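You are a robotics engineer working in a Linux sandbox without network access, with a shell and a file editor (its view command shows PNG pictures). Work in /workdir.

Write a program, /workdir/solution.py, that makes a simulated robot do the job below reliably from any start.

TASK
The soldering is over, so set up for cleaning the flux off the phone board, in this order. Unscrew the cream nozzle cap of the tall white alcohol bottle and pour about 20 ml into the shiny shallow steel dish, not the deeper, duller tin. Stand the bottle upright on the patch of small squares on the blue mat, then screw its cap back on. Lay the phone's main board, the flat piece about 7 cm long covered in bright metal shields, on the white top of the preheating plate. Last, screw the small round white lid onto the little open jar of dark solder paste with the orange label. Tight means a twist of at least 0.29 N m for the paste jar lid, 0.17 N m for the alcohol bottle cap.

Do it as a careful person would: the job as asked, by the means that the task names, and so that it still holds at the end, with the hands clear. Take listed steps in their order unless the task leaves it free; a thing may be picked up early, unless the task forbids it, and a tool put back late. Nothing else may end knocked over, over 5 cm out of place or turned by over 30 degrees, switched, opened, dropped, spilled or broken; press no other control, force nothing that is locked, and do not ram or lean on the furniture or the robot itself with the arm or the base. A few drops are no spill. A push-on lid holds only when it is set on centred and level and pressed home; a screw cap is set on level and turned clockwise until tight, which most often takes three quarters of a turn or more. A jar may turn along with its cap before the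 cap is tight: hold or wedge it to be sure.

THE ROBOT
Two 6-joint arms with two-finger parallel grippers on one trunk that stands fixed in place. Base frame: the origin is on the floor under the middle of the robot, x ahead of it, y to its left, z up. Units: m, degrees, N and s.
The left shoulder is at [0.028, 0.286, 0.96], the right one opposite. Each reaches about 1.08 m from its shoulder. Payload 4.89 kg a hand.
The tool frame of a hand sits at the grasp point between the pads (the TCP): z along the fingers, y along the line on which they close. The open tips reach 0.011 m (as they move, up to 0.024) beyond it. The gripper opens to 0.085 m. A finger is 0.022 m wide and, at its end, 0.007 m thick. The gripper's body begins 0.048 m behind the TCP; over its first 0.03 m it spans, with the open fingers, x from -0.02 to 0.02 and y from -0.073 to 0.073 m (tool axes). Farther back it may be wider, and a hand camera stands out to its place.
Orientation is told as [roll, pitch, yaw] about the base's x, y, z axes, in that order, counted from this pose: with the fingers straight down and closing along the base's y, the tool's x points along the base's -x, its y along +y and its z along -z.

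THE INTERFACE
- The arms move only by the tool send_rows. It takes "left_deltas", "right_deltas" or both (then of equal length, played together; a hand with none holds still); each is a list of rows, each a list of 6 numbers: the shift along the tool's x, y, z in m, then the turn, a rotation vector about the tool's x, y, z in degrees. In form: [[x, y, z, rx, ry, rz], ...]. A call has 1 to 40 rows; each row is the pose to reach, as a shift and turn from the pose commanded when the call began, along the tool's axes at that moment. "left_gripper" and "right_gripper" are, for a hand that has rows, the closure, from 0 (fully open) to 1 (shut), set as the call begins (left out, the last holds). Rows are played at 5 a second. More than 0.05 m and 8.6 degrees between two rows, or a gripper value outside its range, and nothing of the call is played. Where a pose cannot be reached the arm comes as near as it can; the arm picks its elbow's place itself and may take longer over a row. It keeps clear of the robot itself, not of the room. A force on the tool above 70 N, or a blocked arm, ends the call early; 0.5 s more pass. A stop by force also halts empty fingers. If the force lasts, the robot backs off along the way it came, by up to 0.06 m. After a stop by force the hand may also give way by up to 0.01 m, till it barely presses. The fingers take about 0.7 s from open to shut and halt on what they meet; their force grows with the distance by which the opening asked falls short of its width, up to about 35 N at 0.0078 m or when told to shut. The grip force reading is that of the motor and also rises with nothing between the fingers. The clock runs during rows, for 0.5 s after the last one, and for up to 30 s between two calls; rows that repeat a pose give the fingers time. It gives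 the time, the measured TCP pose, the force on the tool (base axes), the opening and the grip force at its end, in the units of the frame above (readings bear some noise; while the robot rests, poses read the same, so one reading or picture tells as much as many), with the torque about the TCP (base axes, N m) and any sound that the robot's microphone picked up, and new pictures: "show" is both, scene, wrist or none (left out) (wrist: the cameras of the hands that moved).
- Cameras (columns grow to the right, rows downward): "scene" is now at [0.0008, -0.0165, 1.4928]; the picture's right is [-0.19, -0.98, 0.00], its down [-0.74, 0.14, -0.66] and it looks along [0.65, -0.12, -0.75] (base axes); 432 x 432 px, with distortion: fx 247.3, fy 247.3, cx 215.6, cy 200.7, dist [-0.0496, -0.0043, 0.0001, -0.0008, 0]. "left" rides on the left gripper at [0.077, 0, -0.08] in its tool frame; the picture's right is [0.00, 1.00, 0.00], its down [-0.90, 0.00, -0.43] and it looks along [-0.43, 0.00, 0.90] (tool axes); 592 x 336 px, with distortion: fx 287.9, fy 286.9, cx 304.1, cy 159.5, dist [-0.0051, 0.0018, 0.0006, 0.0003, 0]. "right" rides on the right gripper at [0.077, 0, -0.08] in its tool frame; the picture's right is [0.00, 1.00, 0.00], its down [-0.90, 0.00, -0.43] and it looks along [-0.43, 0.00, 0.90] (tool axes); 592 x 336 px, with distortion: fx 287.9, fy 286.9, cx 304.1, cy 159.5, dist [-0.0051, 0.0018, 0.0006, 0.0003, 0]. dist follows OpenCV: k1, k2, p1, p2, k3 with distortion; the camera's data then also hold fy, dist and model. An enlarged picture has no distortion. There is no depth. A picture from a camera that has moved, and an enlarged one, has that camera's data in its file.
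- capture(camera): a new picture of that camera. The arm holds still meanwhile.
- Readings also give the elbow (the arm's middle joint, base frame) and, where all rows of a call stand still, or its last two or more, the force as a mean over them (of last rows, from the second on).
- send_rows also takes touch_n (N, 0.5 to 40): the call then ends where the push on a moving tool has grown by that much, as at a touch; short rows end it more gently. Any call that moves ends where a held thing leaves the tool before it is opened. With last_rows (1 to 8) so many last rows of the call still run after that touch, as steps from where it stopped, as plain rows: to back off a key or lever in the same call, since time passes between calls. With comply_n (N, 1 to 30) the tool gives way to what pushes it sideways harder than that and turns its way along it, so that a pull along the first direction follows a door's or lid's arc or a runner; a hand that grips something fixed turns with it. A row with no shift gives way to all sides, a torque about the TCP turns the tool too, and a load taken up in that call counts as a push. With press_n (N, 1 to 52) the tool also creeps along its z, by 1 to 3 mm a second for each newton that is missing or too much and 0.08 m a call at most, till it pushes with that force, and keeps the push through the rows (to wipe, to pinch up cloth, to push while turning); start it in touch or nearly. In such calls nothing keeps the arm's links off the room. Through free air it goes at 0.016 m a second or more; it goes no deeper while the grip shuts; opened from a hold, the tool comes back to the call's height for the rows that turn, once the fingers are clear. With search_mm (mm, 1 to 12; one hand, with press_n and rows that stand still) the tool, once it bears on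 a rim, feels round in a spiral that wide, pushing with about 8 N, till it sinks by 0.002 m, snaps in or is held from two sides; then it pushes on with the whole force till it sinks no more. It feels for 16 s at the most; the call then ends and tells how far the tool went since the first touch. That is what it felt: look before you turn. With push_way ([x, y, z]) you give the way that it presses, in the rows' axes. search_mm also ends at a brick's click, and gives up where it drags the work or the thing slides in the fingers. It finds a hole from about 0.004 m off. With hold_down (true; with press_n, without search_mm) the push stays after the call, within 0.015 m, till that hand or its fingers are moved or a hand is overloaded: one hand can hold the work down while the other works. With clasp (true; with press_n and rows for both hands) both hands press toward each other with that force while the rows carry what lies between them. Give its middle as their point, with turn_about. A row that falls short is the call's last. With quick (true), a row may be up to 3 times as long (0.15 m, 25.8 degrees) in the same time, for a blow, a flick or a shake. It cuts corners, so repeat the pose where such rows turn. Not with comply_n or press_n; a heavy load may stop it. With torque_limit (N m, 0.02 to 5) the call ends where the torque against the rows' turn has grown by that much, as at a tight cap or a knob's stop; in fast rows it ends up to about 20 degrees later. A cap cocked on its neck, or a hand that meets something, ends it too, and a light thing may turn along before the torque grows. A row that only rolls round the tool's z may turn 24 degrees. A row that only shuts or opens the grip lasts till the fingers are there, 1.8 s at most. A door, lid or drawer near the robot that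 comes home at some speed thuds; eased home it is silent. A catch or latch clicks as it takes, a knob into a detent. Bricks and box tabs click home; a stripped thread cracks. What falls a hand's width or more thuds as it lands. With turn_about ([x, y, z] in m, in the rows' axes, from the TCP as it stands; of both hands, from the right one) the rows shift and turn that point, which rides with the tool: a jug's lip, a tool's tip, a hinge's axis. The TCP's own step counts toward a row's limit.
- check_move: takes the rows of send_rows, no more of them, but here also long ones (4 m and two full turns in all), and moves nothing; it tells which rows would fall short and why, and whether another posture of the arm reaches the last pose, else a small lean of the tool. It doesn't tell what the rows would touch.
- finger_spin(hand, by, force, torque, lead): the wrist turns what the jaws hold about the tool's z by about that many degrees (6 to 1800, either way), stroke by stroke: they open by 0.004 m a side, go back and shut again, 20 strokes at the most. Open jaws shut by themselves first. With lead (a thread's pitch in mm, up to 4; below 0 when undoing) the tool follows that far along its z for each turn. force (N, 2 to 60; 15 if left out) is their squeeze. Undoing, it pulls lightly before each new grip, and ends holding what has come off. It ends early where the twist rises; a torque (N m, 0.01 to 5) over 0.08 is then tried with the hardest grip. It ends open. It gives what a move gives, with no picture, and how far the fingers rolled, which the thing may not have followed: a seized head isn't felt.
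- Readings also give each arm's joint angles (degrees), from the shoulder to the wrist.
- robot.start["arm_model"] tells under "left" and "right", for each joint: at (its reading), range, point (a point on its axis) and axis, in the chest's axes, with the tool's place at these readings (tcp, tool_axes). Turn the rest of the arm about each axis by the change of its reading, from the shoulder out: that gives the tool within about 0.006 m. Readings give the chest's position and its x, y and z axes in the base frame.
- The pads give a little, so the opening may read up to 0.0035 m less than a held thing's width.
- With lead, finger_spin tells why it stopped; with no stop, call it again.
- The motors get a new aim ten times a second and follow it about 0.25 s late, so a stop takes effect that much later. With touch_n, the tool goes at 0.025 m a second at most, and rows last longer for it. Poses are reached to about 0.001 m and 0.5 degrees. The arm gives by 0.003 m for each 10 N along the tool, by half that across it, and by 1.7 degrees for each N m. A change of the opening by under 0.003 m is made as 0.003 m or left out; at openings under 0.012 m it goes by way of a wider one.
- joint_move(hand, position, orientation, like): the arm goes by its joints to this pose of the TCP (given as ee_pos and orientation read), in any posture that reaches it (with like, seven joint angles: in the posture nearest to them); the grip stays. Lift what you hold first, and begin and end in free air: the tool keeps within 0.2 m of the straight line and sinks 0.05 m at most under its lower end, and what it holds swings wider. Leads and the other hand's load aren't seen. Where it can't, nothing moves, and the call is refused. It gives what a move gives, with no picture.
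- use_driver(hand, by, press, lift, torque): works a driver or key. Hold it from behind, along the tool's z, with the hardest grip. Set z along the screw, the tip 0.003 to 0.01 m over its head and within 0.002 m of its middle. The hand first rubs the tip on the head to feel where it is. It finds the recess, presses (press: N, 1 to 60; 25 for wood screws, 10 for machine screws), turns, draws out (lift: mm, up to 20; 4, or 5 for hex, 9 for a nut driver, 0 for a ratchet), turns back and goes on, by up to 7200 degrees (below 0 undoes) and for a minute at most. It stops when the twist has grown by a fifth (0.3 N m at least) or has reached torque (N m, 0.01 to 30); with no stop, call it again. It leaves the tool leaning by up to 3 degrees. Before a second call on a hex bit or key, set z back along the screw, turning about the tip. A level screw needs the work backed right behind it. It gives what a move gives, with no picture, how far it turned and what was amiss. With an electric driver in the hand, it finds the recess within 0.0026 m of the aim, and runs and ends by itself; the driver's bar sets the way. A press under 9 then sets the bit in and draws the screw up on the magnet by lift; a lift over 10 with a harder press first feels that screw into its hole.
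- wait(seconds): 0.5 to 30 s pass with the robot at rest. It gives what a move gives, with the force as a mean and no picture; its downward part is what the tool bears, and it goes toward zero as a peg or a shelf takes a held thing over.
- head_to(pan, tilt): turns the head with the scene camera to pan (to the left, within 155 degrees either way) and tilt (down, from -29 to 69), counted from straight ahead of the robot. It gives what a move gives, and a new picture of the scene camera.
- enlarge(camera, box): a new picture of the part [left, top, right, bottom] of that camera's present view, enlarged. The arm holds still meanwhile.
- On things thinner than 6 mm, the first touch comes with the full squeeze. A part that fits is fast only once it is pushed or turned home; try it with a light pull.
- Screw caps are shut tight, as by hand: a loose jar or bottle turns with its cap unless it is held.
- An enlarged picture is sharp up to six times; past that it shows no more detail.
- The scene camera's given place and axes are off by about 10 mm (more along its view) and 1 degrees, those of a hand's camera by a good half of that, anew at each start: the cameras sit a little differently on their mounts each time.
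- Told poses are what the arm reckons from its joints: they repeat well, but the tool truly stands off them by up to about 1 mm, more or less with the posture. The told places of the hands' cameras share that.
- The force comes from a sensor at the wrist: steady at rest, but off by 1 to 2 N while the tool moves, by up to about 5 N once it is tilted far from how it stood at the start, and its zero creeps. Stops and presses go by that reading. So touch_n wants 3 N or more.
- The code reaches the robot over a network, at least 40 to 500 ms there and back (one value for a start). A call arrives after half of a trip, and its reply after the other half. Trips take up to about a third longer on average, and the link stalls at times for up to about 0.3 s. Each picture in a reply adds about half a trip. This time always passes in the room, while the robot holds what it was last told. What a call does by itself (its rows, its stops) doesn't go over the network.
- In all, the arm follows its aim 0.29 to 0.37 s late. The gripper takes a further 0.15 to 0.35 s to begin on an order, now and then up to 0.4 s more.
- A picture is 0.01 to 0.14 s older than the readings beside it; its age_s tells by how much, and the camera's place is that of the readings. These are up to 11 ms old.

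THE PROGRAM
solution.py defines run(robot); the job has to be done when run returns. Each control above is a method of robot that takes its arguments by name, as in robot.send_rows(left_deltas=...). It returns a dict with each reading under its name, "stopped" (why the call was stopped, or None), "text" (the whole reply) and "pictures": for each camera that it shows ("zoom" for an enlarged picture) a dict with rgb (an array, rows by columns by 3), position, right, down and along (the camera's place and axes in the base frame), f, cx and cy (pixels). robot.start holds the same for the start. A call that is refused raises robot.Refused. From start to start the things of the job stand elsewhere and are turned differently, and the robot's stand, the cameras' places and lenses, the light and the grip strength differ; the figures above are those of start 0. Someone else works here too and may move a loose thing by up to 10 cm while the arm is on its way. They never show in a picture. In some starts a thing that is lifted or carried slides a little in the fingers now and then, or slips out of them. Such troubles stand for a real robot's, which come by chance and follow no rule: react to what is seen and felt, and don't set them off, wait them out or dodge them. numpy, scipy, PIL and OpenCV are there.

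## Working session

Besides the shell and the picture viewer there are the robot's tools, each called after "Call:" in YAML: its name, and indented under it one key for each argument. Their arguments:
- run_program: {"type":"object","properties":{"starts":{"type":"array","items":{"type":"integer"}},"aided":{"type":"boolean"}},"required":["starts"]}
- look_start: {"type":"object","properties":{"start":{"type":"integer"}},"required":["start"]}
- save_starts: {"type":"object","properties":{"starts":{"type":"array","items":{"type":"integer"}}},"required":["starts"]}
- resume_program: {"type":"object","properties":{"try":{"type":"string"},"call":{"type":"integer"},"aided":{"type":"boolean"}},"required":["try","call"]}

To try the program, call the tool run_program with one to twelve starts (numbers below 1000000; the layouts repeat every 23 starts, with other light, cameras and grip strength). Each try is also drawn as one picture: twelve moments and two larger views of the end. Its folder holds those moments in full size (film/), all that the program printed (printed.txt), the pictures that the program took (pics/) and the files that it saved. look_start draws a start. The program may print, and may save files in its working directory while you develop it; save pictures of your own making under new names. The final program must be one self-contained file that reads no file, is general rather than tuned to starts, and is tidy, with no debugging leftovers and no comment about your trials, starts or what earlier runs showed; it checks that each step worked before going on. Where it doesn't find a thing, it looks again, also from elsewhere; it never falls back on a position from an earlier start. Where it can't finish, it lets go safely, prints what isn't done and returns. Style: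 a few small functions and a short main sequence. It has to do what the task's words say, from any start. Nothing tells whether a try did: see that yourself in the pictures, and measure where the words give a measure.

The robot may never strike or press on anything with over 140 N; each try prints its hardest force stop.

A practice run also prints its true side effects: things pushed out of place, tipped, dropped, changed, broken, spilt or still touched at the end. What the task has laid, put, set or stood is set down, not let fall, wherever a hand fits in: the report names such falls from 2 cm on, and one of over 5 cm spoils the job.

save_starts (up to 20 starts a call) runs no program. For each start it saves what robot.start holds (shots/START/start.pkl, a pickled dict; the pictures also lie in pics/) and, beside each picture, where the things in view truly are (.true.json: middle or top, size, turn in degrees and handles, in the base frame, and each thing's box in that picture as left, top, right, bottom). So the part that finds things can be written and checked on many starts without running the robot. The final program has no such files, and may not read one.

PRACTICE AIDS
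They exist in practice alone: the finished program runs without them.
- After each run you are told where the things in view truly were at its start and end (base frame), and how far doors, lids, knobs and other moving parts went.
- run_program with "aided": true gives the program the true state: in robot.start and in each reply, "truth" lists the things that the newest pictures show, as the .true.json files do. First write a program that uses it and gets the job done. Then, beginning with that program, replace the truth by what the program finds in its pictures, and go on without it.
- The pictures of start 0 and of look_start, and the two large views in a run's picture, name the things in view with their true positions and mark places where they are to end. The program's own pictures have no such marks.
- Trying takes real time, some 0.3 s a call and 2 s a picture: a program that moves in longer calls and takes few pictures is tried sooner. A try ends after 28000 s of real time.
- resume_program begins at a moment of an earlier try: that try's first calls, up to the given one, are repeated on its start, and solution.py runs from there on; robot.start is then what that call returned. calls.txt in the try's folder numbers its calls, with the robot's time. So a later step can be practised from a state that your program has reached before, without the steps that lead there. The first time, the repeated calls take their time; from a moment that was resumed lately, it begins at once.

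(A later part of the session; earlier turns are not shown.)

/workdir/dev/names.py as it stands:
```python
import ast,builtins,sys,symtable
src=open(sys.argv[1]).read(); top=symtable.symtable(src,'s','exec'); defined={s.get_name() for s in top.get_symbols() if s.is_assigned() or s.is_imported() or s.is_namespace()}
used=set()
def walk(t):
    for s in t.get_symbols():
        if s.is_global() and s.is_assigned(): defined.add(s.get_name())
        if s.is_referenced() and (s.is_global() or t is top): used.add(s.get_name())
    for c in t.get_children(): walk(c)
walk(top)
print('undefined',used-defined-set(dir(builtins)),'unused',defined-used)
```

```bash
cd /workdir/dev; python names.py sol.py; awk 'length>120' sol.py; wc -l sol.py; cat sol.py | sed -n 1,420p
```

```text
undefined set() unused {'run'}
1068 sol.py
"""Sets a repair bench up for cleaning the flux off a phone board.

Units are metres and degrees, in the base frame. A hand's attitude is its bearing (the way its
camera side faces, and its fingers when they are not upright) and its dip (of the fingers below
level). Things are found by fitting their outlines to the pictures of the hand cameras.
"""
import itertools
from collections import namedtuple
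from contextlib import suppress
from functools import partial

import cv2
import numpy as np
from scipy.spatial.transform import Rotation

X, Y, Z = np.eye(3)
TABLE, MAT, PLATE = 0.750, 0.753, 0.829
CRUISE = 0.95
DOWN, SIDEWAYS = 90, 24
ACROSS = 255
BOTTLE_WIDTH, CAP_WIDTH, BOARD_WIDTH, LID_WIDTH, JAR_WIDTH = 0.038, 0.0245, 0.0385, 0.0355, 0.033
MOUTH_HEIGHT, LID_GRIP = 0.106, 0.049
CAP_TWIST, LID_TWIST = 0.17, 0.29
GIVE_PER_NEWTON = 0.0004
DOSE, ML_PER_METRE, ML_PER_DEGREE = 20, 3420, 3.5

Kind = namedtuple('Kind', 'like level enough turns spacing', defaults=[(0,), 0.004])
Seat = namedtuple('Seat', 'dip foot')


class Trouble(Exception):
    """A step did not work."""


class Setback(Trouble):
    """A thing has slipped or been moved; the step can be begun anew."""


def check(condition, complaint, trouble=Trouble):
    if not condition:
        raise trouble(complaint)


def persist(step, bench):
    """Does a step, beginning it anew after a setback."""
    for _ in range(5):
        with suppress(Setback):
            return step(bench)
    return step(bench)


# ---------------------------------------------------------------- geometry

def at(place, z):
    return np.array([place[0], place[1], z])


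def apart(a, b):
    """The level distance between two places, or from the nearest of several places to one."""
    return np.linalg.norm((a - b)[..., :2], axis=-1).min()


def heading(bearing):
    angle = np.radians(bearing)
    return np.stack([np.cos(angle), np.sin(angle), 0 * angle], -1)


def bearing_of(way):
    return np.degrees(np.arctan2(way[1], way[0]))


def tool_axes(orientation):
    return Rotation.from_euler('xyz', orientation, degrees=True).as_matrix() * [-1, 1, -1]


def hand_axes(bearing, dip):
    return tool_axes([0, 90 - dip, bearing - 180])


# ---------------------------------------------------------------- seeing

CAMERA_PLACE = np.array([0.077, 0, -0.08])
CAMERA_AXES = np.array([[0, 1, 0], [-0.9026, 0, -0.4305], [-0.4305, 0, 0.9026]])
LIGHT, RED, BLUE = np.array([[1 / 3, 1 / 3, 1 / 3], [1, -1, 0], [0, -1, 1]])
ROUND = heading(np.arange(0, 360, 10))


class View:
    """A hand camera's picture, read at points of the room."""

    def __init__(self, picture, tool, mount=np.zeros(6), white=200):
        self.picture, self.tool = picture, tool
        axes = tool[1] @ Rotation.from_rotvec(-mount[3:]).as_matrix()
        self.eye = tool[0] + axes @ (CAMERA_PLACE - mount[:3])
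        self.axes = CAMERA_AXES @ axes.T
        self.rgb = cv2.GaussianBlur(np.float32(picture['rgb'] / white), (0, 0), 0.8)

    def pixel_size(self, point):
        return np.linalg.norm(point - self.eye) / self.picture['f']

    def pixels(self, points):
        lens = self.picture
        seen = (points - self.eye) @ self.axes.T
        x, y = (np.clip(seen[..., i] / np.maximum(seen[..., 2], 1e-3), -2, 2) for i in (0, 1))
        k1, k2, p1, p2, _ = lens.get('dist', np.zeros(5))
        r2 = x * x + y * y
        scale = 1 + r2 * (k1 + r2 * k2) + 2 * (p1 * y + p2 * x)
        return (lens['f'] * (x * scale + p2 * r2) + lens['cx'],
                lens.get('fy', lens['f']) * (y * scale + p1 * r2) + lens['cy'])

    def colour(self, points):
        u, v = (np.float32(a).reshape(-1, points.shape[-2]) for a in self.pixels(points))
        return cv2.remap(self.rgb, u, v, cv2.INTER_LINEAR, borderValue=[np.nan] * 3).reshape(points.shape)

    def step(self, points, outward):
        """The colour inside an outline less the colour outside it."""
        return np.nan_to_num(self.colour(points - outward) - self.colour(points + outward))

    def shade(self, points):
        """Mean lightness, redness and blueness of each set of points."""
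        rgb = self.colour(points).mean(1)
        light = rgb @ LIGHT
        return light, rgb @ RED / (light + 0.03), rgb @ BLUE / (light + 0.03)

    def ring(self, places, radius, top, bottom=None):
        """The outline of an upright cylinder, or a level circle, over each place."""
        centres = places[:, None, :3]
        far = ((centres - self.eye) * ROUND).sum(-1, keepdims=True) > -radius
        return centres + radius * ROUND + np.where(far, top, top if bottom is None else bottom) * Z

    def sideways(self, points, axis):
        """The way from points on the axis of a lying cylinder to its outline."""
        way = np.cross(axis, points - self.eye)
        return way / np.linalg.norm(way, axis=-1, keepdims=True)


def soft(x, scale):
    return x / np.hypot(x, scale)


def ramp(x, zero, one):
    return np.nan_to_num(np.clip((x - zero) / (one - zero), 0, 1))


def polygon(lines, places, spacing):
    """Points and outward normals along lines of clockwise corners (mm), laid at each [x, y, z, turn]."""
    sides = [(np.array(a), np.subtract(b, a)) for corners in lines for a, b in zip(corners, corners[1:])]
    marks = np.array([(a + t * d, [-d[1], d[0]] / np.hypot(*d)) for a, d in sides
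                      for t in np.linspace(0, 1, int(np.hypot(*d) / spacing) + 2)[1:-1]])
    turned = marks @ np.stack([heading(places[:, 3]), heading(places[:, 3] + 90)], 1)[:, None]
    return places[:, None, :3] + turned[:, :, 0] / 1000, turned[:, :, 1]


def creamy(view, points):
    """The share of each set of points that has the colour of the nozzle cap."""
    light, red, blue = view.shade(points[:, None])
    return (ramp(light, 0.3, 0.45) * ramp(np.abs(blue + 0.085), 0.06, 0.035) * ramp(np.abs(red), 0.09, 0.05)).mean(1)


def like_cap(view, places, gap, base=0):
    """The cream collar and nozzle of the upright cap."""
    places = places[:, :3] + base * Z
    edge = soft(-view.step(view.ring(places, 0.0122, 0.013, 0), max(gap, 0.001) * ROUND) @ BLUE, 0.02).mean(1)
    return edge * creamy(view, view.ring(places, 0.007, 0.011)) * creamy(view, view.ring(places, 0.001, 0.032))


def like_fallen_cap(view, places, gap):
    """The cap on its side, with its collar at the place and its nozzle toward the turn."""
    axis = 0.934 * heading(places[:, 3:]) - 0.358 * Z
    along = np.r_[-6:7:2, 11:34:4][:, None] / 1000
    radius = np.where(along < 0.007, 0.0122, 0.0088 - 0.193 * along)
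    spine = places[:, None, :3] + 0.0137 * Z + along * axis
    side = view.sideways(spine, axis)
    edges = [-view.step(spine + radius * way, max(gap, 0.001) * way) @ BLUE for way in (side, -side)]
    return soft(np.array(edges), 0.02).mean(2).min(0) * creamy(view, (spine + radius * Z)[:, 2:])


def like_mouth(view, places, gap):
    """The thin bright rim of the open bottle."""
    inner, rim, outer = (view.colour(view.ring(places, 0.009 + side * max(gap, 0.001), MOUTH_HEIGHT)) @ LIGHT
                         for side in (-1, 0, 1))
    return np.nan_to_num(soft(rim - inner, 0.05) + soft(rim - outer, 0.05)).mean(1) / 2


def like_dish(view, places, gap):
    """A wide, low rim round a steel-blue floor."""
    rim = view.ring(places, 0.0352, 0.028)
    across, along = (np.abs(view.step(rim, gap * way) @ LIGHT) for way in (ROUND, np.cross(Z, ROUND)))
    _, red, blue = view.shade(view.ring(places, 0.014, 0.017))
    return soft(across - along, 0.08).mean(1) * ramp(-red, 0.005, 0.025) * ramp(blue - red, 0.3, 0.2)


def like_jar(view, places, gap):
    """Dark paste inside a white rim."""
    paste, rim = (view.colour(view.ring(places, r, 0.031)) for r in (0.0137 - gap, 0.0137 + min(gap, 0.001)))
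    light, _, _ = view.shade(view.ring(places, 0.008, 0.031))
    return soft(np.nan_to_num(rim - paste) @ X, 0.25).mean(1) * ramp(light, 0.5, 0.3)


def like_lid(view, places, gap, top=0.007):
    """A round thing with a white top on the blue mat."""
    edge = soft(view.step(view.ring(places, 0.0177, top, 0), gap * ROUND) @ RED, 0.15).mean(1)
    light, red, _ = view.shade(view.ring(places, 0.009, top))
    return edge * ramp(light, 0.5, 0.7) * ramp(np.abs(red), 0.15, 0.08)


def like_fallen_jar(view, places, gap):
    """The closed jar on its side, with its orange label at the place and its lid toward the turn."""
    axis, middle = heading(places[:, 3:]), places[:, None, :3] + 0.017 * Z
    side = view.sideways(middle, axis)
    spine = middle + np.r_[-7:25:3][:, None] / 1000 * axis
    band = middle - 0.003 * axis + 0.017 * (ROUND[3:16, :1] * side + ROUND[3:16, 1:2] * np.cross(axis, side))
    flanks = [np.abs(view.step(spine + 0.017 * way, gap * way)).max(-1) for way in (side, -side)]
    borders = [view.step(band + 0.005 * way, gap * way) @ RED for way in (axis, -axis)]
    return soft(np.array(flanks), 0.1).mean((0, 2)) * soft(np.array(borders), 0.1).mean(2).min(0)


def like_board(view, places, gap):
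    """The dark parts of the board: its tabs and what lies between the shields."""
    points, outward = polygon([
        [(-17.8, -26), (-17.8, 0.8), (7, 0.8), (7, 11), (19.3, 10.8), (18.8, -6.3), (5, -6.3), (5, -24.5),
         (13.8, -26), (13.8, -31), (-14, -29.5)],
        [(7.3, 19.3), (7.3, 28.3), (19.3, 26.7), (18.8, 19.3), (7.3, 19.3)],
        [(-19.5, 25.3), (-19.5, 31), (-12.5, 31), (-12.5, 25)]], places, 4)
    return soft(-view.step(points + 0.0015 * Z, gap * outward) @ Z, 0.2).mean(1)


def like_patch(view, places, gap):
    """The end of the blue mat that bears the patch of small squares."""
    points, outward = polygon([[(147, 60), (147, -60), (-143, -60), (-143, 60)]], places, 15)
    return soft(-view.step(points, gap * outward) @ RED, 0.1).mean(1)


def like_plate(view, places, gap):
    """The white top of the preheating plate."""
    points, outward = polygon([[(-58, -98), (-58, 98), (58, 98), (58, -98), (-58, -98)]], places, 15)
    light, _, _ = view.shade(view.ring(places, 0.045, 0))
    return soft(view.step(points, gap * outward) @ LIGHT, 0.05).mean(1) * ramp(light, 0.6, 0.8)


KINDS = {
    'patch': Kind(like_patch, MAT, 0.4),
    'lid': Kind(like_lid, MAT, 0.48),
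    'jar': Kind(like_jar, MAT, 0.55),
    'closed jar': Kind(partial(like_lid, top=0.033), MAT, 0.48),
    'fallen jar': Kind(like_fallen_jar, MAT, 0.68, range(0, 360, 15)),
    'cap': Kind(like_cap, MAT, 0.6),
    'fallen cap': Kind(like_fallen_cap, MAT, 0.6, range(0, 360, 15)),
    'bottle': Kind(partial(like_cap, base=0.095), TABLE, 0.58),
    'mouth': Kind(like_mouth, TABLE, 0.45, spacing=0.0012),
    'dish': Kind(like_dish, TABLE, 0.5),
    'board': Kind(like_board, TABLE, 0.5, range(0, 360, 15)),
    'plate': Kind(like_plate, PLATE, 0.5),
}


def climb(score, guess, basis, steps):
    """Improves a guess on ever finer grids along the rows of basis."""
    grid = np.array(list(itertools.product(range(-3, 4), repeat=len(basis)))) @ basis
    for step in steps:
        tries = guess + grid * step
        scores = score(tries, step)
        guess = tries[np.argmax(scores)]
    return guess, scores.max()


def search(kind, views, centre, span):
    """The [x, y, z, turn] within span of centre where the two best views agree most, and how well."""
    def score(places, step):
        parts = np.array_split(places, len(places) // 4000 + 1)
        each = [np.concatenate([kind.like(view, part, max(step, 0.0005, 1.2 * view.pixel_size(centre)))
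                                for part in parts]) for view in views]
        return np.sort(each, 0)[-2:].mean(0)

    turning = len(kind.turns) > 1
    spacing = kind.spacing if turning else min(kind.spacing, span / 5)
    shifts = np.arange(-span, span, spacing)
    places = np.array(list(itertools.product(shifts, shifts, [0], kind.turns))) + np.r_[centre, 0]
    scores = score(places, 0.75 * spacing)
    basis = np.diag([1, 1, 0, 2000])[[0, 1, 3] if turning else [0, 1]]
    found = []
    for _ in range(4):
        guess = places[np.argmax(scores)]
        scores[np.linalg.norm((places - guess) * [1, 1, 0, 0.0003], axis=1) < 2.5 * spacing] = -1
        found.append(climb(score, guess, basis, spacing * np.array([0.38, 0.18, 0.08, 0.03])))
    return max(found, key=lambda result: result[1])


def fit_mount(views):
    """How the camera sits on its mount (shift and turn), from the outline of the open fingers."""
    edges = [([10, 43.5, 9.3], [10, 48.5, 9.3], [0.8, 0, 0.6]), ([11, 49.3, 3], [11, 49.3, 7], Y),
             ([-4, 42.5, 11], [5, 42.5, 11], -Y), ([-10.5, 42.5, -12], [-10.5, 42.5, 3], -Y)]
    points = np.concatenate([np.linspace(a, b, 6) / 1000 for a, b, _ in edges])
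    normals = np.repeat([normal for _, _, normal in edges], 6, axis=0)
    points, normals = (np.concatenate([a, a * [1, -1, 1]]) for a in (points, normals))
    tcp, axes = views[0].tool
    brightest = View(dict(views[0].picture, rgb=np.max([view.picture['rgb'] for view in views], 0)), (tcp, axes))

    def score(mounts, step):
        moved = points + mounts[:, None, :3] + np.cross(mounts[:, None, 3:], points)
        return soft(-brightest.step(tcp + moved @ axes.T, max(step, 0.0005) * normals @ axes.T) @ LIGHT, 0.2).mean(1)

    basis = np.array([[0.8, 0, 0.6, 0, 0, 0], [0, 1, 0, 0, 0, 0], [-1.2, 0, 1.6, 0, 0, 0], [0, 0, 0, -3, 0, 4]])
    return climb(score, np.zeros(6), basis, 0.004 * 0.7 ** np.arange(12))[0]


def fit_white(views):
    """The colour in which a camera shows the white bench."""
    rgb = np.concatenate([view.picture['rgb'][::4, ::4].reshape(-1, 3) for view in views]) + 1.0
    grey = rgb[(rgb.max(1) < 245) & (rgb.max(1) < 1.25 * rgb.min(1))]
    white = grey[grey[:, 1] > np.percentile(grey[:, 1], 70)]
    return np.median(white[:, 1]) * np.median(white / white[:, 1:2], 0)


def liquid_level(view, dish):
    """The height up to which the alcohol tints the far wall of the dish."""
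    heights = np.arange(0.005, 0.024, 0.0001)[:, None, None]
    wall = heading(bearing_of(dish - view.eye) + np.r_[-45:-10, 10:45])
    _, red, blue = view.shade(dish + wall * (0.0318 + 0.085 * heights) + heights * Z)
    fall = np.convolve(blue - red, np.repeat([-1, 0, 1], [12, 1, 12]), 'valid')
    return heights.ravel()[12 + np.argmax(fall)]


# ---------------------------------------------------------------- moving

class Link:
    """The robot, with its latest readings and the pose that each hand was last told."""

    def __init__(self, robot):
        self.robot, self.readings = robot, dict(robot.start)
        self.told = {hand: self.pose(hand) for hand in ('left', 'right')}

    def pose(self, hand):
        return np.array(self.readings[f'{hand}_ee_pos']), tool_axes(self.readings[f'{hand}_orientation'])

    def arrived(self, hand):
        shift, turn = (np.linalg.norm(told - read) for told, read in zip(self.told[hand], self.pose(hand)))
        return shift < 0.006 and turn < 0.08

    def call(self, control, **arguments):
        reply = getattr(self.robot, control)(**arguments)
        self.readings.update(reply)
        return reply

    def resume(self, hand):
        """A stop leaves both hands wherever their loads have bent them to, so the idle one is sent back."""
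        idle = 'left' if hand == 'right' else 'right'
        self.told[hand] = self.pose(hand)
        if self.readings['stopped']:
            kept, self.told[idle] = self.told[idle], self.pose(idle)
            self.play(idle, [kept])

    def play(self, hand, poses, **options):
        """Plays poses as rows; true if a touch that was asked for ended them."""
        origin, axes = self.told[hand]
        rows = [np.r_[axes.T @ (place - origin), Rotation.from_matrix(axes.T @ turned).as_rotvec(degrees=True)].tolist()
                for place, turned in poses]
        stopped = self.call('send_rows', **{f'{hand}_deltas': rows}, **options)['stopped']
        if not stopped:
            self.told[hand] = poses[-1]
            if not self.arrived(hand):
                self.call('wait', seconds=1)
            check(self.arrived(hand), f'the {hand} arm fell short')
            return False
        self.resume(hand)
        if 'left the tool' in stopped:
            raise Setback(stopped)
        check('as much as was asked' in stopped, stopped)
        return True


class Arm:
    """One arm with its gripper and camera."""

    def __init__(self, link, hand):
        self.link, self.hand = link, hand
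        self.side = 1 if hand == 'left' else -1
        self.mount, self.white = np.zeros(6), 200
        self.last_grasp = None

    def read(self, name):
        return np.array(self.link.readings[f'{self.hand}_{name}'])

    @property
    def place(self):
        return self.link.told[self.hand][0]

    @property
    def bearing(self):
        lowest = -25 if self.hand == 'left' else 5
        return (bearing_of(self.link.told[self.hand][1][:, 1]) + 90 - lowest) % 360 + lowest

    @property
    def dip(self):
        up, _, along = self.link.told[self.hand][1][2]
        return np.degrees(np.arctan2(-along, up))

    def side_bearing(self, place):
        """The bearing at which the arm reaches a place from the side with its wrist high and straight."""
        way = place[:2] - [0.06, 0.42 * self.side]
        swing = np.degrees(np.arccos(min(1, 0.355 / np.hypot(*way))))
        if self.hand == 'left':
            return bearing_of(way) - swing + 360
        return max(bearing_of(way) + swing - 15, 180 - 200 * place[0])

    def follow(self, poses, **options):
        return self.link.play(self.hand, poses, **options)

    def move(self, place=None, bearing=None, dip=None, pace=0.04, swing=7, **options):
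        """Goes straight, by at most pace and swing a row; what is left out stays as it is."""
        start = np.r_[self.place, self.bearing, self.dip]
        end = np.r_[self.place if place is None else place, self.bearing if bearing is None else bearing,
                    self.dip if dip is None else dip]
        rows = int(max(np.linalg.norm((end - start)[:3]) / pace, np.linalg.norm((end - start)[3:]) / swing)) + 1
        poses = [(pose[:3], hand_axes(*pose[3:])) for pose in np.linspace(start, end, rows + 1)[1:]]
        return any(self.follow(poses[first:first + 40], **options) for first in range(0, rows, 40))

    def lift_to(self, z, pace=0.02):
        if z > self.place[2] + 0.001:
            self.move(at(self.place, z), pace=pace)
```

```bash
cd /workdir/dev; sed -n 420,780p sol.py
```

```text
            self.move(at(self.place, z), pace=pace)

    def travel(self, place, bearing=None, dip=None, pace=0.04):
        """Goes up, across and, feeling its way, down."""
        self.lift_to(place[2])
        above = at(place, self.place[2])
        self.move(above, bearing, dip, pace)
        if self.move(place, pace=0.01, touch_n=10):
            self.move(above)
            raise Setback(f'the {self.hand} hand has met something on its way down')

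    def carry(self, place, bearing, dip):
        """Travels with a small thing, high if it has far to go."""
        if apart(self.place, place) > 0.04:
            self.lift_to(CRUISE)
        self.travel(place, bearing, dip, pace=0.025)

    def touch_down(self, expected):
        """Lowers the hand till it bears; gives how far above the expected height that is."""
        if not self.move(at(self.place, expected + 0.01), pace=0.005, touch_n=5):
            self.move(at(self.place, expected - 0.012), pace=0.001, touch_n=4)
        return self.place[2] - expected

    def feel_in(self):
        """Feels round with a held cap till it has sunk over the neck, and ends in a light touch."""
        start = self.place
        self.link.call('send_rows', **{f'{self.hand}_deltas': [[0] * 6] * 3}, press_n=6, search_mm=5)
        self.link.resume(self.hand)
        check(self.move(self.place - 0.006 * Z, pace=0.001, touch_n=3), 'the cap does not bear on the neck')
        self.move(at(start, self.place[2]))

    def withdraw(self):
        """Opens the fingers and draws the hand back along them."""
        self.grip(min(self.read('grip_width') + 0.022, 0.085))
        self.move(self.place - 0.085 * hand_axes(self.bearing, self.dip)[:, 2], pace=0.015)

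    def park(self):
        self.lift_to(CRUISE)
        self.move([0.52, 0.38 * self.side, 1.04], 180, DOWN)

    def grip(self, width):
        self.follow([self.link.told[self.hand]], **{f'{self.hand}_gripper': float(1 - width / 0.085)})

    def holds(self, width=None):
        """Whether the fingers squeeze a thing, of that width if one is given."""
        opening = self.read('grip_width')
        return self.read('finger_force') > 5 and (opening > 0.005 if width is None else abs(opening - width) < 0.002)

    def check_hold(self, width=None):
        check(self.holds(width), f'the {self.hand} hand has no proper hold', Setback)

    def grasp(self, width, squeeze=0.012):
        self.last_grasp = self.place, self.bearing, self.dip
        self.grip(width - squeeze)
        self.check_hold(width)

    def pick(self, width, squeeze=0.012):
        """Grasps a thing that rests on the bench, and lets go again if its width is wrong."""
        try:
            self.grasp(width, squeeze)
        except Setback:
            self.grip(width + 0.02)
            raise

    def look(self, box=None):
        """A view from the hand's camera, of an enlarged part if a box is given."""
        if box is None:
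            picture = self.link.call('capture', camera=self.hand)['pictures'][self.hand]
        else:
            picture = self.link.call('enlarge', camera=self.hand, box=box)['pictures']['zoom']
        return View(picture, self.link.pose(self.hand), self.mount, self.white)

    def look_from(self, place, bearing=None, dip=None):
        self.move(place, bearing, dip)
        self.move()
        return self.look()

    def look_about(self, place, dip=None):
        self.lift_to(CRUISE)
        return [self.look_from(at(place, 1.02) + 0.06 * heading(way), dip=dip) for way in range(0, 360, 90)]


# ---------------------------------------------------------------- finding things

class Bench:
    """The two arms, and where each thing was last seen."""

    def __init__(self, robot):
        link = Link(robot)
        self.left, self.right = Arm(link, 'left'), Arm(link, 'right')
        self.places, self.turns = {}, {}
        self.arm_offset, self.first_level = np.zeros(3), None

    def ground(self, place):
        """The place set down on the mat or on the bare bench, whichever is under it."""
        x, y, _ = place - self.places['patch']
        return at(place, MAT if abs(x) < 0.145 and y > -0.06 else TABLE)

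    def spot(self, name, views, centre, span, ease=1):
        """Notes the thing's place if the views show it near centre."""
        kind = KINDS[name]
        found, score = search(kind, views, centre, span)
        if score < ease * kind.enough:
            return False
        self.places[name], self.turns[name] = found[:3], found[3]
        return True

    def survey(self, arm, names):
        """Calibrates an arm's camera and finds the things on its half of the bench."""
        views = []
        stations = [(0.5, 0.2, 90), (0.52, 0.18, 70), (0.5, 0.02, 70),
                    (0.52, 0, 90), (0.62, 0.04, 110), (0.64, 0.16, 110)]
        for bearing in (180, 140, 220):
            views += [arm.look_from([x, y * arm.side, 1.04], bearing, dip) for x, y, dip in stations]
            arm.mount, arm.white = fit_mount(views), fit_white(views)
            views = [View(view.picture, view.tool, arm.mount, arm.white) for view in views]
            names = [name for name in names if not self.spot(
                name, views, np.array([0.8 if name == 'plate' else 0.55, 0.11 * arm.side, KINDS[name].level]), 0.2)]
            if not names:
                break
        arm.park()
        check(not names, f'not found: {", ".join(names)}')

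    def find(self, arm, name):
        """Finds a thing again from where the hand is, else from several places higher up."""
        last, views = self.places[name], [arm.look()]
        if not (self.spot(name, views, last, 0.012) or self.spot(name, views, last, 0.13)):
            check(self.spot(name, arm.look_about(arm.place), last, 0.2, ease=0.85), f'the {name} is not to be seen')
        self.places[name] = self.ground(self.places[name])
        return self.places[name]

    def approach(self, arm, name, bearing, dip, stations):
        """Brings the hand to a thing by stations (back, up), following it if it has been moved."""
        def station(back, up):
            return self.places[name] - back * heading(bearing()) + up * Z

        def arrives(back, up):
            bumped = arm.move(station(back, up), bearing(), pace=0.01, touch_n=10)
            return not bumped and self.spot(name, [arm.look()], self.places[name], 0.008, ease=0.7)

        for _ in range(5):
            expected, first = self.places[name], station(*stations[0])
            if apart(np.linspace(arm.place, first), self.places['bottle']) < 0.085:
                arm.lift_to(0.92)
            arm.travel(first, bearing(), dip)
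            if apart(self.find(arm, name), expected) > 0.015:
                continue
            if all(arrives(*stop) for stop in stations[1:]):
                arm.move(station(*stations[-1]), bearing())
                return self.places[name]
        raise Trouble(f'the hand could not get to the {name}')


# ---------------------------------------------------------------- threads

def unscrew(arm, width, middle):
    """Turns a cap off stroke by stroke, till a light pull, free of sideways load, lifts it."""
    centre = arm.place
    for _ in range(10):
        arm.grasp(width)
        arm.move(arm.place + 0.0007 * Z, middle + 45, swing=6)
        seat = arm.place + GIVE_PER_NEWTON * at(arm.read('force'), 0)
        arm.move(seat)
        if not arm.move(seat + 0.008 * Z, pace=0.001, touch_n=4):
            return
        arm.move(seat)
        arm.grip(width + 0.009)
        arm.move(at(centre, seat[2]), middle - 45)
    raise Trouble('the cap does not come off')


def regrip(arm, width, bearing, height=None):
    """Lets go of a cap and takes it again at another bearing."""
    arm.move(at(arm.place, arm.read('ee_pos')[2]))
    arm.grip(width + 0.009)
    arm.move(at(arm.place, height or arm.place[2]), bearing)
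    arm.grasp(width)


def screw(arm, width, sweep, strokes, twist, height=None):
    """Turns a cap down in strokes, up to a twist; gives the twist reached and the turn made."""
    first, slack, felt, turned = arm.bearing, arm.read('torque')[2], 0, 0
    for stroke in range(strokes):
        if stroke:
            regrip(arm, width, first, height)
        while arm.bearing > first - sweep + 1 and felt < twist:
            step = min(15 if felt < 0.08 else 5, arm.bearing - first + sweep)
            arm.move(at(arm.place, arm.read('ee_pos')[2] - 0.002), arm.bearing - step, swing=5)
            felt, turned = max(felt, arm.read('torque')[2] - slack), turned + step
        if felt >= twist:
            break
    return felt, turned


# ---------------------------------------------------------------- the job

def take_bottle(bench, name='bottle'):
    """Takes the standing bottle from the side with the right hand."""
    right = bench.right
    right.grip(0.065)
    bench.approach(right, name, lambda: right.side_bearing(bench.places[name]), SIDEWAYS,
                   [(0.1, 0.17), (0.07, 0.09), (0.008, 0.056)])
    right.grasp(BOTTLE_WIDTH)


def unscrew_cap(bench):
    """Unscrews the cap with the left hand, which keeps it till it goes back on."""
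    left, right = bench.left, bench.right
    left.grip(CAP_WIDTH + 0.012)
    bottle = bench.approach(left, 'bottle', lambda: right.bearing - 45, DOWN, [(0, 0.22), (0, 0.165), (0, 0.12)])
    with suppress(Setback):
        unscrew(left, CAP_WIDTH, right.bearing)
    with suppress(Setback):
        left.travel(at(bottle + 0.12 * heading(right.bearing), 0.97))
    if bench.spot('mouth', [right.look()], bottle, 0.006):
        bench.arm_offset = bottle - bench.places['mouth']
    else:
        check(left.holds(), 'the cap is still on the bottle', Setback)


def stand_up(bench, name, width, spot, first_bearing, lean):
    """Lays a fallen thing on a clear spot, facing away from the left arm, and then tips it upright."""
    left = bench.left
    for bearing, ahead, first_dip, last_dip in [(first_bearing, 0, DOWN, DOWN),
                                                (lambda: bench.turns[name] % 360, 0.0002 * lean, DOWN + lean, 35)]:
        left.grip(1.75 * width)
        place = bench.approach(left, name, bearing, first_dip, [(-ahead, 0.12), (-ahead, 0.08)])
        left.move(at(left.place, place[2] + 0.026), pace=0.01, touch_n=10)
        left.pick(width, squeeze=0.0055)
        left.carry(spot + 0.075 * Z, min((ACROSS + left.bearing - bench.turns[name]) % 360, 325), last_dip)
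        left.touch_down(spot[2] + 0.024)
        left.grip(width + 0.014)
        bench.places[name], bench.turns[name] = spot, ACROSS
    return spot


def fetch_cap(bench):
    """Takes the bottle out of the way, looks for the cap on the clear part of the bench, and picks it up."""
    left, right = bench.left, bench.right
    clear, aside = bench.places['patch'] - 0.07 * Y, at(bench.places['bottle'] - 0.22 * Y, TABLE + 0.12)
    left.grip(0.085)
    left.park()
    right.travel(aside, right.side_bearing(aside), SIDEWAYS, pace=0.025)
    views = left.look_about(clear + 0.1 * Y) + left.look_about(clear - 0.08 * Y)
    if bench.spot('fallen cap', views, clear, 0.2, ease=1.28):
        bench.places['cap'] = stand_up(bench, 'fallen cap', CAP_WIDTH, bench.places['bottle'],
                                       lambda: (bench.turns['fallen cap'] - 120) % 180 + 120, lean=30)
    else:
        check(bench.spot('cap', views, clear, 0.2), 'the cap has fallen and is not to be seen')
    left.grip(CAP_WIDTH + 0.012)
    beside_dish = (bearing_of(bench.places['dish'] - bench.places['cap']) - 120) % 180 + 120
    cap = bench.approach(left, 'cap', lambda: beside_dish, DOWN, [(0, 0.125), (0, 0.07)])
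    left.move(cap + 0.0275 * Z, pace=0.01, touch_n=10)
    left.pick(CAP_WIDTH)


def regain(bench):
    """Takes up the open bottle or its cap again if it has slipped from the fingers."""
    left, right = bench.left, bench.right
    if not right.holds(BOTTLE_WIDTH):
        bench.places['mouth'] = bench.ground(right.place)
        take_bottle(bench, 'mouth')
    if not left.holds():
        fetch_cap(bench)


def bottle_seat(arm):
    """The dip at which the held bottle is upright, and its foot in tool axes: it may have slid in the fingers."""
    arm.check_hold(BOTTLE_WIDTH)
    picture, fits = arm.look().picture, []
    for dip in range(SIDEWAYS - 4, SIDEWAYS + 17, 4):
        axes = hand_axes(0, dip)
        view = View(picture, (np.zeros(3), axes), arm.mount, arm.white)
        for drop in np.arange(0.05, 0.09, 0.001):
            foot, score = search(KINDS['mouth'], [view], np.array([0.005, 0, -drop]), 0.012)
            fits.append((score, Seat(dip, axes.T @ foot[:3])))
    score, seat = max(fits, key=lambda fit: fit[0])
    check(score > KINDS['mouth'].enough, 'the bottle does not sit right in the fingers')
    return seat


def pouring_pose(dish, seat, bearing, tilt):
    """The hand's pose that tips the bottle by tilt with its lip over the dish and its body clear of the rim."""
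    lip = seat.foot + hand_axes(0, seat.dip).T @ [0.009, 0, MOUTH_HEIGHT]
    rise = max((MOUTH_HEIGHT + 0.018) * np.cos(np.radians(tilt)), 0) + 0.0105 * np.sin(np.radians(tilt))
    axes = hand_axes(bearing, seat.dip + tilt)
    return dish + (0.047 + rise) * Z - axes @ lip, axes


def tip_bottle(arm, dish, seat, tilt, rest=0):
    now = arm.dip - seat.dip
    tilts = np.linspace(now, tilt, int(abs(tilt - now) / 6) + 3)
    poses = [pouring_pose(dish, seat, arm.bearing, step) for step in tilts]
    arm.follow(poses + poses[-1:] * rest)


def gauge(bench, dish, box):
    """How many millilitres more the dish holds than when it was first gauged."""
    view = bench.left.look(box)
    seen = bench.spot('dish', [view], dish, 0.008, ease=0.7)
    check(seen and apart(bench.places['dish'], dish) < 0.006, 'the dish has moved', Setback)
    level = liquid_level(view, dish)
    bench.first_level = bench.first_level or level
    return (level - bench.first_level) * ML_PER_METRE


def line_up(bench):
    """Brings the bottle over the dish and the left camera beside it; gives a way to tip and a way to gauge."""
    left, right = bench.left, bench.right
    for _ in range(4):
        dish = bench.places['dish']
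        bearing = left.side_bearing(dish + 0.2 * Y)
        left.travel(at(dish - 0.21 * heading(bearing), 0.97), bearing, SIDEWAYS)
        bearing = right.side_bearing(dish)
        right.lift_to(TABLE + 0.1)
        seat = bottle_seat(right)
        right.travel(pouring_pose(dish, seat, bearing, 0)[0], bearing, seat.dip, pace=0.025)
        left.move(at(left.place, 0.835), pace=0.025)
        tip = partial(tip_bottle, right, dish, bottle_seat(right))
        tip(40)
        seen = bench.find(left, 'dish')
        if apart(seen, dish) < 0.02 and left.place[2] < 0.9:
            u, v = left.look().pixels(seen + 0.02 * Z + 0.045 * np.r_[ROUND + 0.25 * Z, ROUND])
            box = [int(u.min()), max(int(v.min()), 0), int(u.max()), int(v.max())]
            bench.spot('dish', [left.look(box)], seen, 0.008)
            return tip, partial(gauge, bench, bench.places['dish'], box)
        tip(0)
    raise Trouble('the bottle could not be brought over the dish')


def pour(bench):
    """Tips the bottle in ever smaller steps till the level in the dish has risen by the dose."""
    regain(bench)
    (tip, poured), tilt = line_up(bench), 50
    try:
        while tilt < 118 and (missing := DOSE - poured()) > 1:
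            tilt += np.clip(missing / ML_PER_DEGREE, 0.5, 3)
            tip(tilt, rest=12)
        tip(40)
        amount = poured()
    finally:
        tip(0)
    print(f'Poured about {amount:.0f} ml.')
    check(amount > 0.8 * DOSE, 'too little has gone into the dish')


def stand_bottle(bench):
    """Stands the bottle where the patch leaves the hands most room, and holds it there."""
    left, right = bench.left, bench.right
    patch = bench.places['patch']
    regain(bench)
    left.lift_to(CRUISE)
    right.lift_to(MAT + 0.1)
    left.look_from(at(patch + 0.05 * Y, 0.98), 90, DOWN)
    others = np.array([bench.find(left, 'jar'), bench.find(left, 'lid'), bench.places['board']])
    left.move(at(patch + 0.12 * Y, 0.98))
    spots = [patch + [x, -0.018, 0] for x in np.linspace(-0.058, 0.058, 21)]
    spot = max(spots, key=lambda s: min(0.11, apart(others, s)) - 0.05 * apart(s, patch))
    bearing = right.side_bearing(spot)
    for height in (0.065, 0.035):
        seat = bottle_seat(right)
```

```bash
cd /workdir/dev; sed -n 780,1070p sol.py; cp sol.py sol_057.py; cp sol.py ../solution.py
```

```text
        seat = bottle_seat(right)
        standing = spot - hand_axes(bearing, seat.dip) @ seat.foot
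        right.travel(standing + height * Z, bearing, seat.dip, pace=0.025)
    if abs(right.touch_down(standing[2])) > 0.006:
        right.travel(at(spot - 0.12 * Y, MAT + 0.1), pace=0.025)
        raise Setback('the bottle does not come down on the patch')
    right.grip(BOTTLE_WIDTH + 0.008)
    check(bench.spot('mouth', [right.look()], spot, 0.025), 'the bottle does not stand by itself', Setback)
    right.move(bench.places['mouth'] - 0.008 * heading(bearing) + 0.056 * Z, dip=SIDEWAYS, pace=0.008)
    right.grasp(BOTTLE_WIDTH)
    check(bench.spot('mouth', [right.look()], bench.places['mouth'], 0.008), 'the bottle leans', Setback)
    check(apart(bench.places['mouth'], spot) < 0.007, 'the bottle stands off its spot', Setback)


def cap_bottle(bench):
    """Screws the cap tight while the right hand holds the bottle, and lets both go."""
    left, right = bench.left, bench.right
    if not left.holds():
        stand_bottle(bench)
    bottle = bench.places['mouth'] + bench.arm_offset
    left.travel(bottle + 0.15 * Z, right.bearing + 45, DOWN)
    left.check_hold()
    left.touch_down(bottle[2] + 0.124)
    left.feel_in()
    regrip(left, CAP_WIDTH, right.bearing + 45, bottle[2] + 0.1225)
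    twist, turned = screw(left, CAP_WIDTH, sweep=90, strokes=7, twist=1.6 * CAP_TWIST)
    if twist < 1.15 * CAP_TWIST or turned < 150:
        unscrew(left, CAP_WIDTH, right.bearing)
        raise Setback('the cap does not screw down tight')
    print(f'Tightened the cap to {twist:.2f} N m.')
    left.grip(0.04)
    left.park()
    right.withdraw()
    check(bench.spot('bottle', [right.look()], bottle, 0.008), 'the bottle does not stand with its cap on')
    right.lift_to(CRUISE)


def free_lane(bench):
    """Where the board can be slid sideways to, and on to the front edge from, well clear of the dish."""
    board, patch = bench.places['board'], bench.places['patch']

    def merit(corner):
        way = np.r_[np.linspace(board, corner), np.linspace(corner, corner - 0.3 * X)]
        return min(apart(way, bench.places['dish']), 0.08) - 0.01 * apart(corner, board)

    return max((np.array([board[0], patch[1] - y, TABLE]) for y in np.arange(0.12, 0.34, 0.005)), key=merit)


def feel_edge(bench):
    """How far ahead the front edge of the bench is, felt with the fingers."""
    right = bench.right
    right.grip(0.048)
    right.travel(np.array([bench.places['patch'][0] - 0.18, free_lane(bench)[1], TABLE + 0.012]), 180, DOWN)
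    check(right.move(right.place + 0.035 * X, pace=0.002, touch_n=4), 'the edge of the bench is not to be felt')
    edge = right.place[0] + 0.011
    right.move(right.place - 0.01 * X)
    return edge


def slide_board(bench, edge):
    """Slides the board, too thin to be lifted off the bench, till its wide end stands out over the edge."""
    right = bench.right
    for _ in range(10):
        right.grip(0.048)
        board = bench.approach(right, 'board', lambda: (bench.turns['board'] - 60) % 180 + 150, DOWN,
                               [(0, 0.11), (0, 0.06), (0, 0.032)])
        bearing = right.bearing + (240 - bench.turns['board']) % 360 - 150
        if abs(board[0] - edge - 0.013) < 0.003 and abs(bearing - right.bearing) < 6:
            return board
        corner = free_lane(bench)
        if abs(right.touch_down(board[2] + 0.021)) < 0.004:
            with suppress(Setback):
                right.move(right.place + 0.001 * Z)
                right.grip(BOARD_WIDTH + 0.004)
                right.grip(BOARD_WIDTH - 0.0008)
                right.move(bearing=min(bearing, 335), swing=5)
                for goal in [corner, [edge + 0.013, corner[1]]] * int(bearing < 335):
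                    right.move(at(goal, right.place[2]), pace=0.008)
            bench.places['board'] = at(right.place, TABLE)
    raise Trouble('the board does not slide to the edge')


def lift_board(arm):
    """Lifts the held board in over the bench; if it has slid in the fingers, it is set down again."""
    def pattern():
        grid = np.array(list(itertools.product(range(-2, 20), range(-16, 17), [-7]))) / 1000
        return np.nan_to_num(arm.look().colour(arm.read('ee_pos') + grid) @ LIGHT)

    before = pattern()
    arm.lift_to(TABLE + 0.033, pace=0.007)
    arm.move(arm.place + [0.045, 0, 0.035], pace=0.015)
    if np.corrcoef(before, pattern())[0, 1] < 0.5:
        arm.move(dip=105)
        arm.touch_down(TABLE + 0.024)
        raise Setback('the board has slid in the fingers')


def carry_board(bench, edge):
    """Takes the board by the end that stands out over the edge and lays it on the plate."""
    right, plate = bench.right, bench.places['plate']
    board = slide_board(bench, edge)
    right.travel(np.array([edge - 0.0135, board[1], TABLE + 0.009]), 180)
    right.grasp(BOARD_WIDTH, squeeze=0.006)
    lift_board(right)
    right.move(at(right.place + 0.08 * X, PLATE + 0.07), dip=105, pace=0.025)
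    right.move(plate + 0.07 * Z, pace=0.03)
    right.check_hold()
    right.move(plate + [-0.025, 0, 0.036], dip=82, pace=0.01)
    right.touch_down(plate[2] + 0.024)


def lay_board(bench):
    """Carries the board to the plate, again if it is not seen lying there."""
    right, plate = bench.right, bench.places['plate']
    edge = feel_edge(bench)
    for _ in range(4):
        with suppress(Setback):
            carry_board(bench, edge)
        bench.places['board'] = at(np.minimum(right.place, plate + [-0.22, 1, 0]), TABLE)
        right.grip(0.055)
        right.move(at(right.place, CRUISE), dip=DOWN, pace=0.02)
        if bench.spot('board', [right.look_from(at(plate, CRUISE), 180, DOWN)], plate, 0.035):
            return right.park()
    raise Trouble('the board is not on the plate')


def off_bottle(bench, name):
    """A bearing at which the left hand, over a thing, turns its camera and its fingers away from the bottle."""
    return np.clip((bearing_of(bench.places[name] - bench.places['bottle']) + 30) % 360 - 30, 20, 280)


def start_lid(bench):
    """Sets the lid on the jar and turns it till its thread holds, so that the jar comes up with it."""
    left = bench.left
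    if not left.holds():
        left.grip(LID_WIDTH + 0.012)
        bench.approach(left, 'lid', lambda: off_bottle(bench, 'lid'), DOWN, [(0, 0.19), (0, 0.07), (0, 0.0242)])
        left.grasp(LID_WIDTH, squeeze=0.003)
    for miss in (0, 0, 0.002, -0.002, 0.004, -0.004):
        jar = bench.approach(left, 'jar', lambda: off_bottle(bench, 'jar') + 15, DOWN, [(0.006, 0.105)] * 2)
        left.check_hold(LID_WIDTH)
        left.move(at(jar + miss * heading(left.bearing), left.place[2]))
        if abs(left.touch_down(jar[2] + 0.051)) < 0.006:
            left.grasp(LID_WIDTH)
            screw(left, LID_WIDTH, sweep=30, strokes=6, twist=LID_TWIST, height=jar[2] + LID_GRIP)
            with suppress(Setback):
                left.lift_to(jar[2] + 0.095, pace=0.008)
                left.move(left.place - 0.006 * heading(left.bearing))
            if not bench.spot('jar', [left.look()], jar, 0.012, ease=0.7):
                return
    raise Trouble('the lid does not take on the jar')


def clear_end(bench):
    """The end of the patch that is farther from the bottle."""
    return max(bench.places['patch'] + [[-0.1, 0.04, 0], [0.07, 0.04, 0]], key=partial(apart, bench.places['bottle']))


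def stand_jar_up(bench):
    """Takes the fallen jar by its sides or its ends, and stands it up."""
    def bearing():
        lowest = np.clip(off_bottle(bench, 'fallen jar') - 45, 15, 230)
        return lowest + (bench.turns['fallen jar'] - lowest) % 90

    width = (JAR_WIDTH + LID_WIDTH) / 2
    bench.places['closed jar'] = stand_up(bench, 'fallen jar', width, clear_end(bench), bearing, lean=18)


def lay_jar_over(bench):
    """Lays the jar, which is held by its foot, on its side."""
    left = bench.left
    regrip(left, JAR_WIDTH, left.bearing, left.place[2] - 0.008)
    left.carry(clear_end(bench) + 0.075 * Z, ACROSS, 30)
    left.touch_down(MAT + 0.03)
    left.grip(JAR_WIDTH + 0.017)


def retake_jar(bench):
    """Picks the dropped jar up by its lid again and brings it back over its place."""
    left = bench.left
    below = bench.ground(left.place)
    left.grip(0.085)
    views = left.look_about(below, DOWN)
    if bench.spot('fallen jar', views, below, 0.15):
        stand_jar_up(bench)
    else:
        check(bench.spot('closed jar', views, below, 0.15), 'the jar has fallen and is not to be seen')
    left.grip(LID_WIDTH + 0.012)
    jar = bench.approach(left, 'closed jar', lambda: off_bottle(bench, 'closed jar'), DOWN, [(0, 0.19), (0, 0.1)])
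    left.travel(jar + LID_GRIP * Z)
    left.grip(LID_WIDTH - 0.012)
    if left.holds(JAR_WIDTH - 0.001):
        lay_jar_over(bench)
        raise Setback('the jar stood on its lid')
    left.pick(LID_WIDTH)
    left.carry(at(bench.places['jar'], jar[2] + 0.095), off_bottle(bench, 'jar'), DOWN)


def way_past_bottle(bench):
    """The way from the jar's place to one that the right arm can reach clear of the bottle and the plate."""
    jar, bottle, patch = (bench.places[name] for name in ('jar', 'bottle', 'patch'))
    along, nearer = heading(bench.right.side_bearing(jar) + np.array([6, 96]))
    gap = (jar - bottle) @ nearer
    side = -1 if gap < 0 and bottle[0] < patch[0] + 0.008 else 1
    detour = [bottle + 0.11 * along] if side * gap < 0 else []
    return [jar, *detour, jar + (0.11 * side - gap) * nearer]


def hold_jar(bench):
    """Takes the jar, which hangs from its lid in the left hand, in the right hand as well."""
    left, right = bench.left, bench.right
    right.withdraw()
    right.park()
    if not left.holds():
        retake_jar(bench)
    for place in way_past_bottle(bench)[1:]:
        left.move(at(place, left.place[2]), pace=0.02)
    bearing = right.side_bearing(left.place) + 6
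    left.move(bearing=bearing + 40)
    right.grip(JAR_WIDTH + 0.022)
    right.travel(left.place - 0.1 * heading(bearing) - 0.01 * Z, bearing, 22)
    right.move(left.place - 0.011 * heading(bearing) - 0.043 * Z, pace=0.012, touch_n=10)
    right.grasp(JAR_WIDTH)


def tighten_lid(bench):
    """Screws the lid tight against the right hand, and takes a fresh hold of it."""
    left, right = bench.left, bench.right
    right.check_hold(JAR_WIDTH)
    if not left.holds(LID_WIDTH):
        regrip(left, LID_WIDTH, right.bearing + 40, left.place[2] - 0.004)
    twist, _ = screw(left, LID_WIDTH, sweep=80, strokes=7, twist=1.4 * LID_TWIST)
    check(twist > 1.15 * LID_TWIST, 'the lid does not get tight')
    print(f'Tightened the lid to {twist:.2f} N m.')
    regrip(left, LID_WIDTH, right.bearing - 5)


def stand_jar(bench):
    """Stands the closed jar back in its place."""
    left, right, jar = bench.left, bench.right, bench.places['jar']
    right.withdraw()
    right.park()
    if left.holds():
        left.move(bearing=off_bottle(bench, 'jar'))
        for place in way_past_bottle(bench)[-2::-1]:
            left.move(at(place, left.place[2]), pace=0.02)
    else:
        retake_jar(bench)
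    check(abs(left.touch_down(jar[2] + LID_GRIP)) < 0.008, 'the jar does not come down on the mat')
    left.grip(LID_WIDTH + 0.012)
    check(bench.spot('closed jar', [left.look_from(left.place + 0.06 * Z)], jar, 0.01), 'the jar does not look closed')
    left.park()


def look_round(bench):
    """Finds all the things of the job."""
    bench.left.park()
    bench.right.park()
    bench.survey(bench.left, ['patch', 'lid', 'jar'])
    bench.survey(bench.right, ['bottle', 'dish', 'board', 'plate'])


def let_go(arm):
    """Sets what the hand carries down where it took it, and takes the hand away."""
    if arm.holds() and not arm.move(arm.place - 0.005 * Z, pace=0.001, touch_n=4):
        place, bearing, dip = arm.last_grasp
        if apart(arm.place, place) > 0.01:
            arm.move(arm.place + 0.04 * Z, dip=dip)
            arm.travel(at(place, CRUISE), bearing)
        arm.move(at(arm.place, TABLE + 0.014), pace=0.005, touch_n=5)
        check(arm.place[2] < place[2] + 0.02, 'the hand has met something on the way down')
    arm.withdraw()
    arm.park()


def run(robot):
    bench = Bench(robot)
    steps = [look_round, take_bottle, unscrew_cap, pour, stand_bottle, cap_bottle, lay_board,
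             start_lid, hold_jar, tighten_lid, stand_jar]
    for done, step in enumerate(steps):
        try:
            persist(step, bench)
        except (Trouble, robot.Refused) as trouble:
            print(f'Stopped: {trouble}. Not done:', ', '.join(rest.__name__.replace('_', ' ') for rest in steps[done:]))
            for arm in sorted((bench.right, bench.left), key=Arm.holds):
                with suppress(Trouble, robot.Refused):
                    let_go(arm)
            return
    print('The bench is set up.')
```

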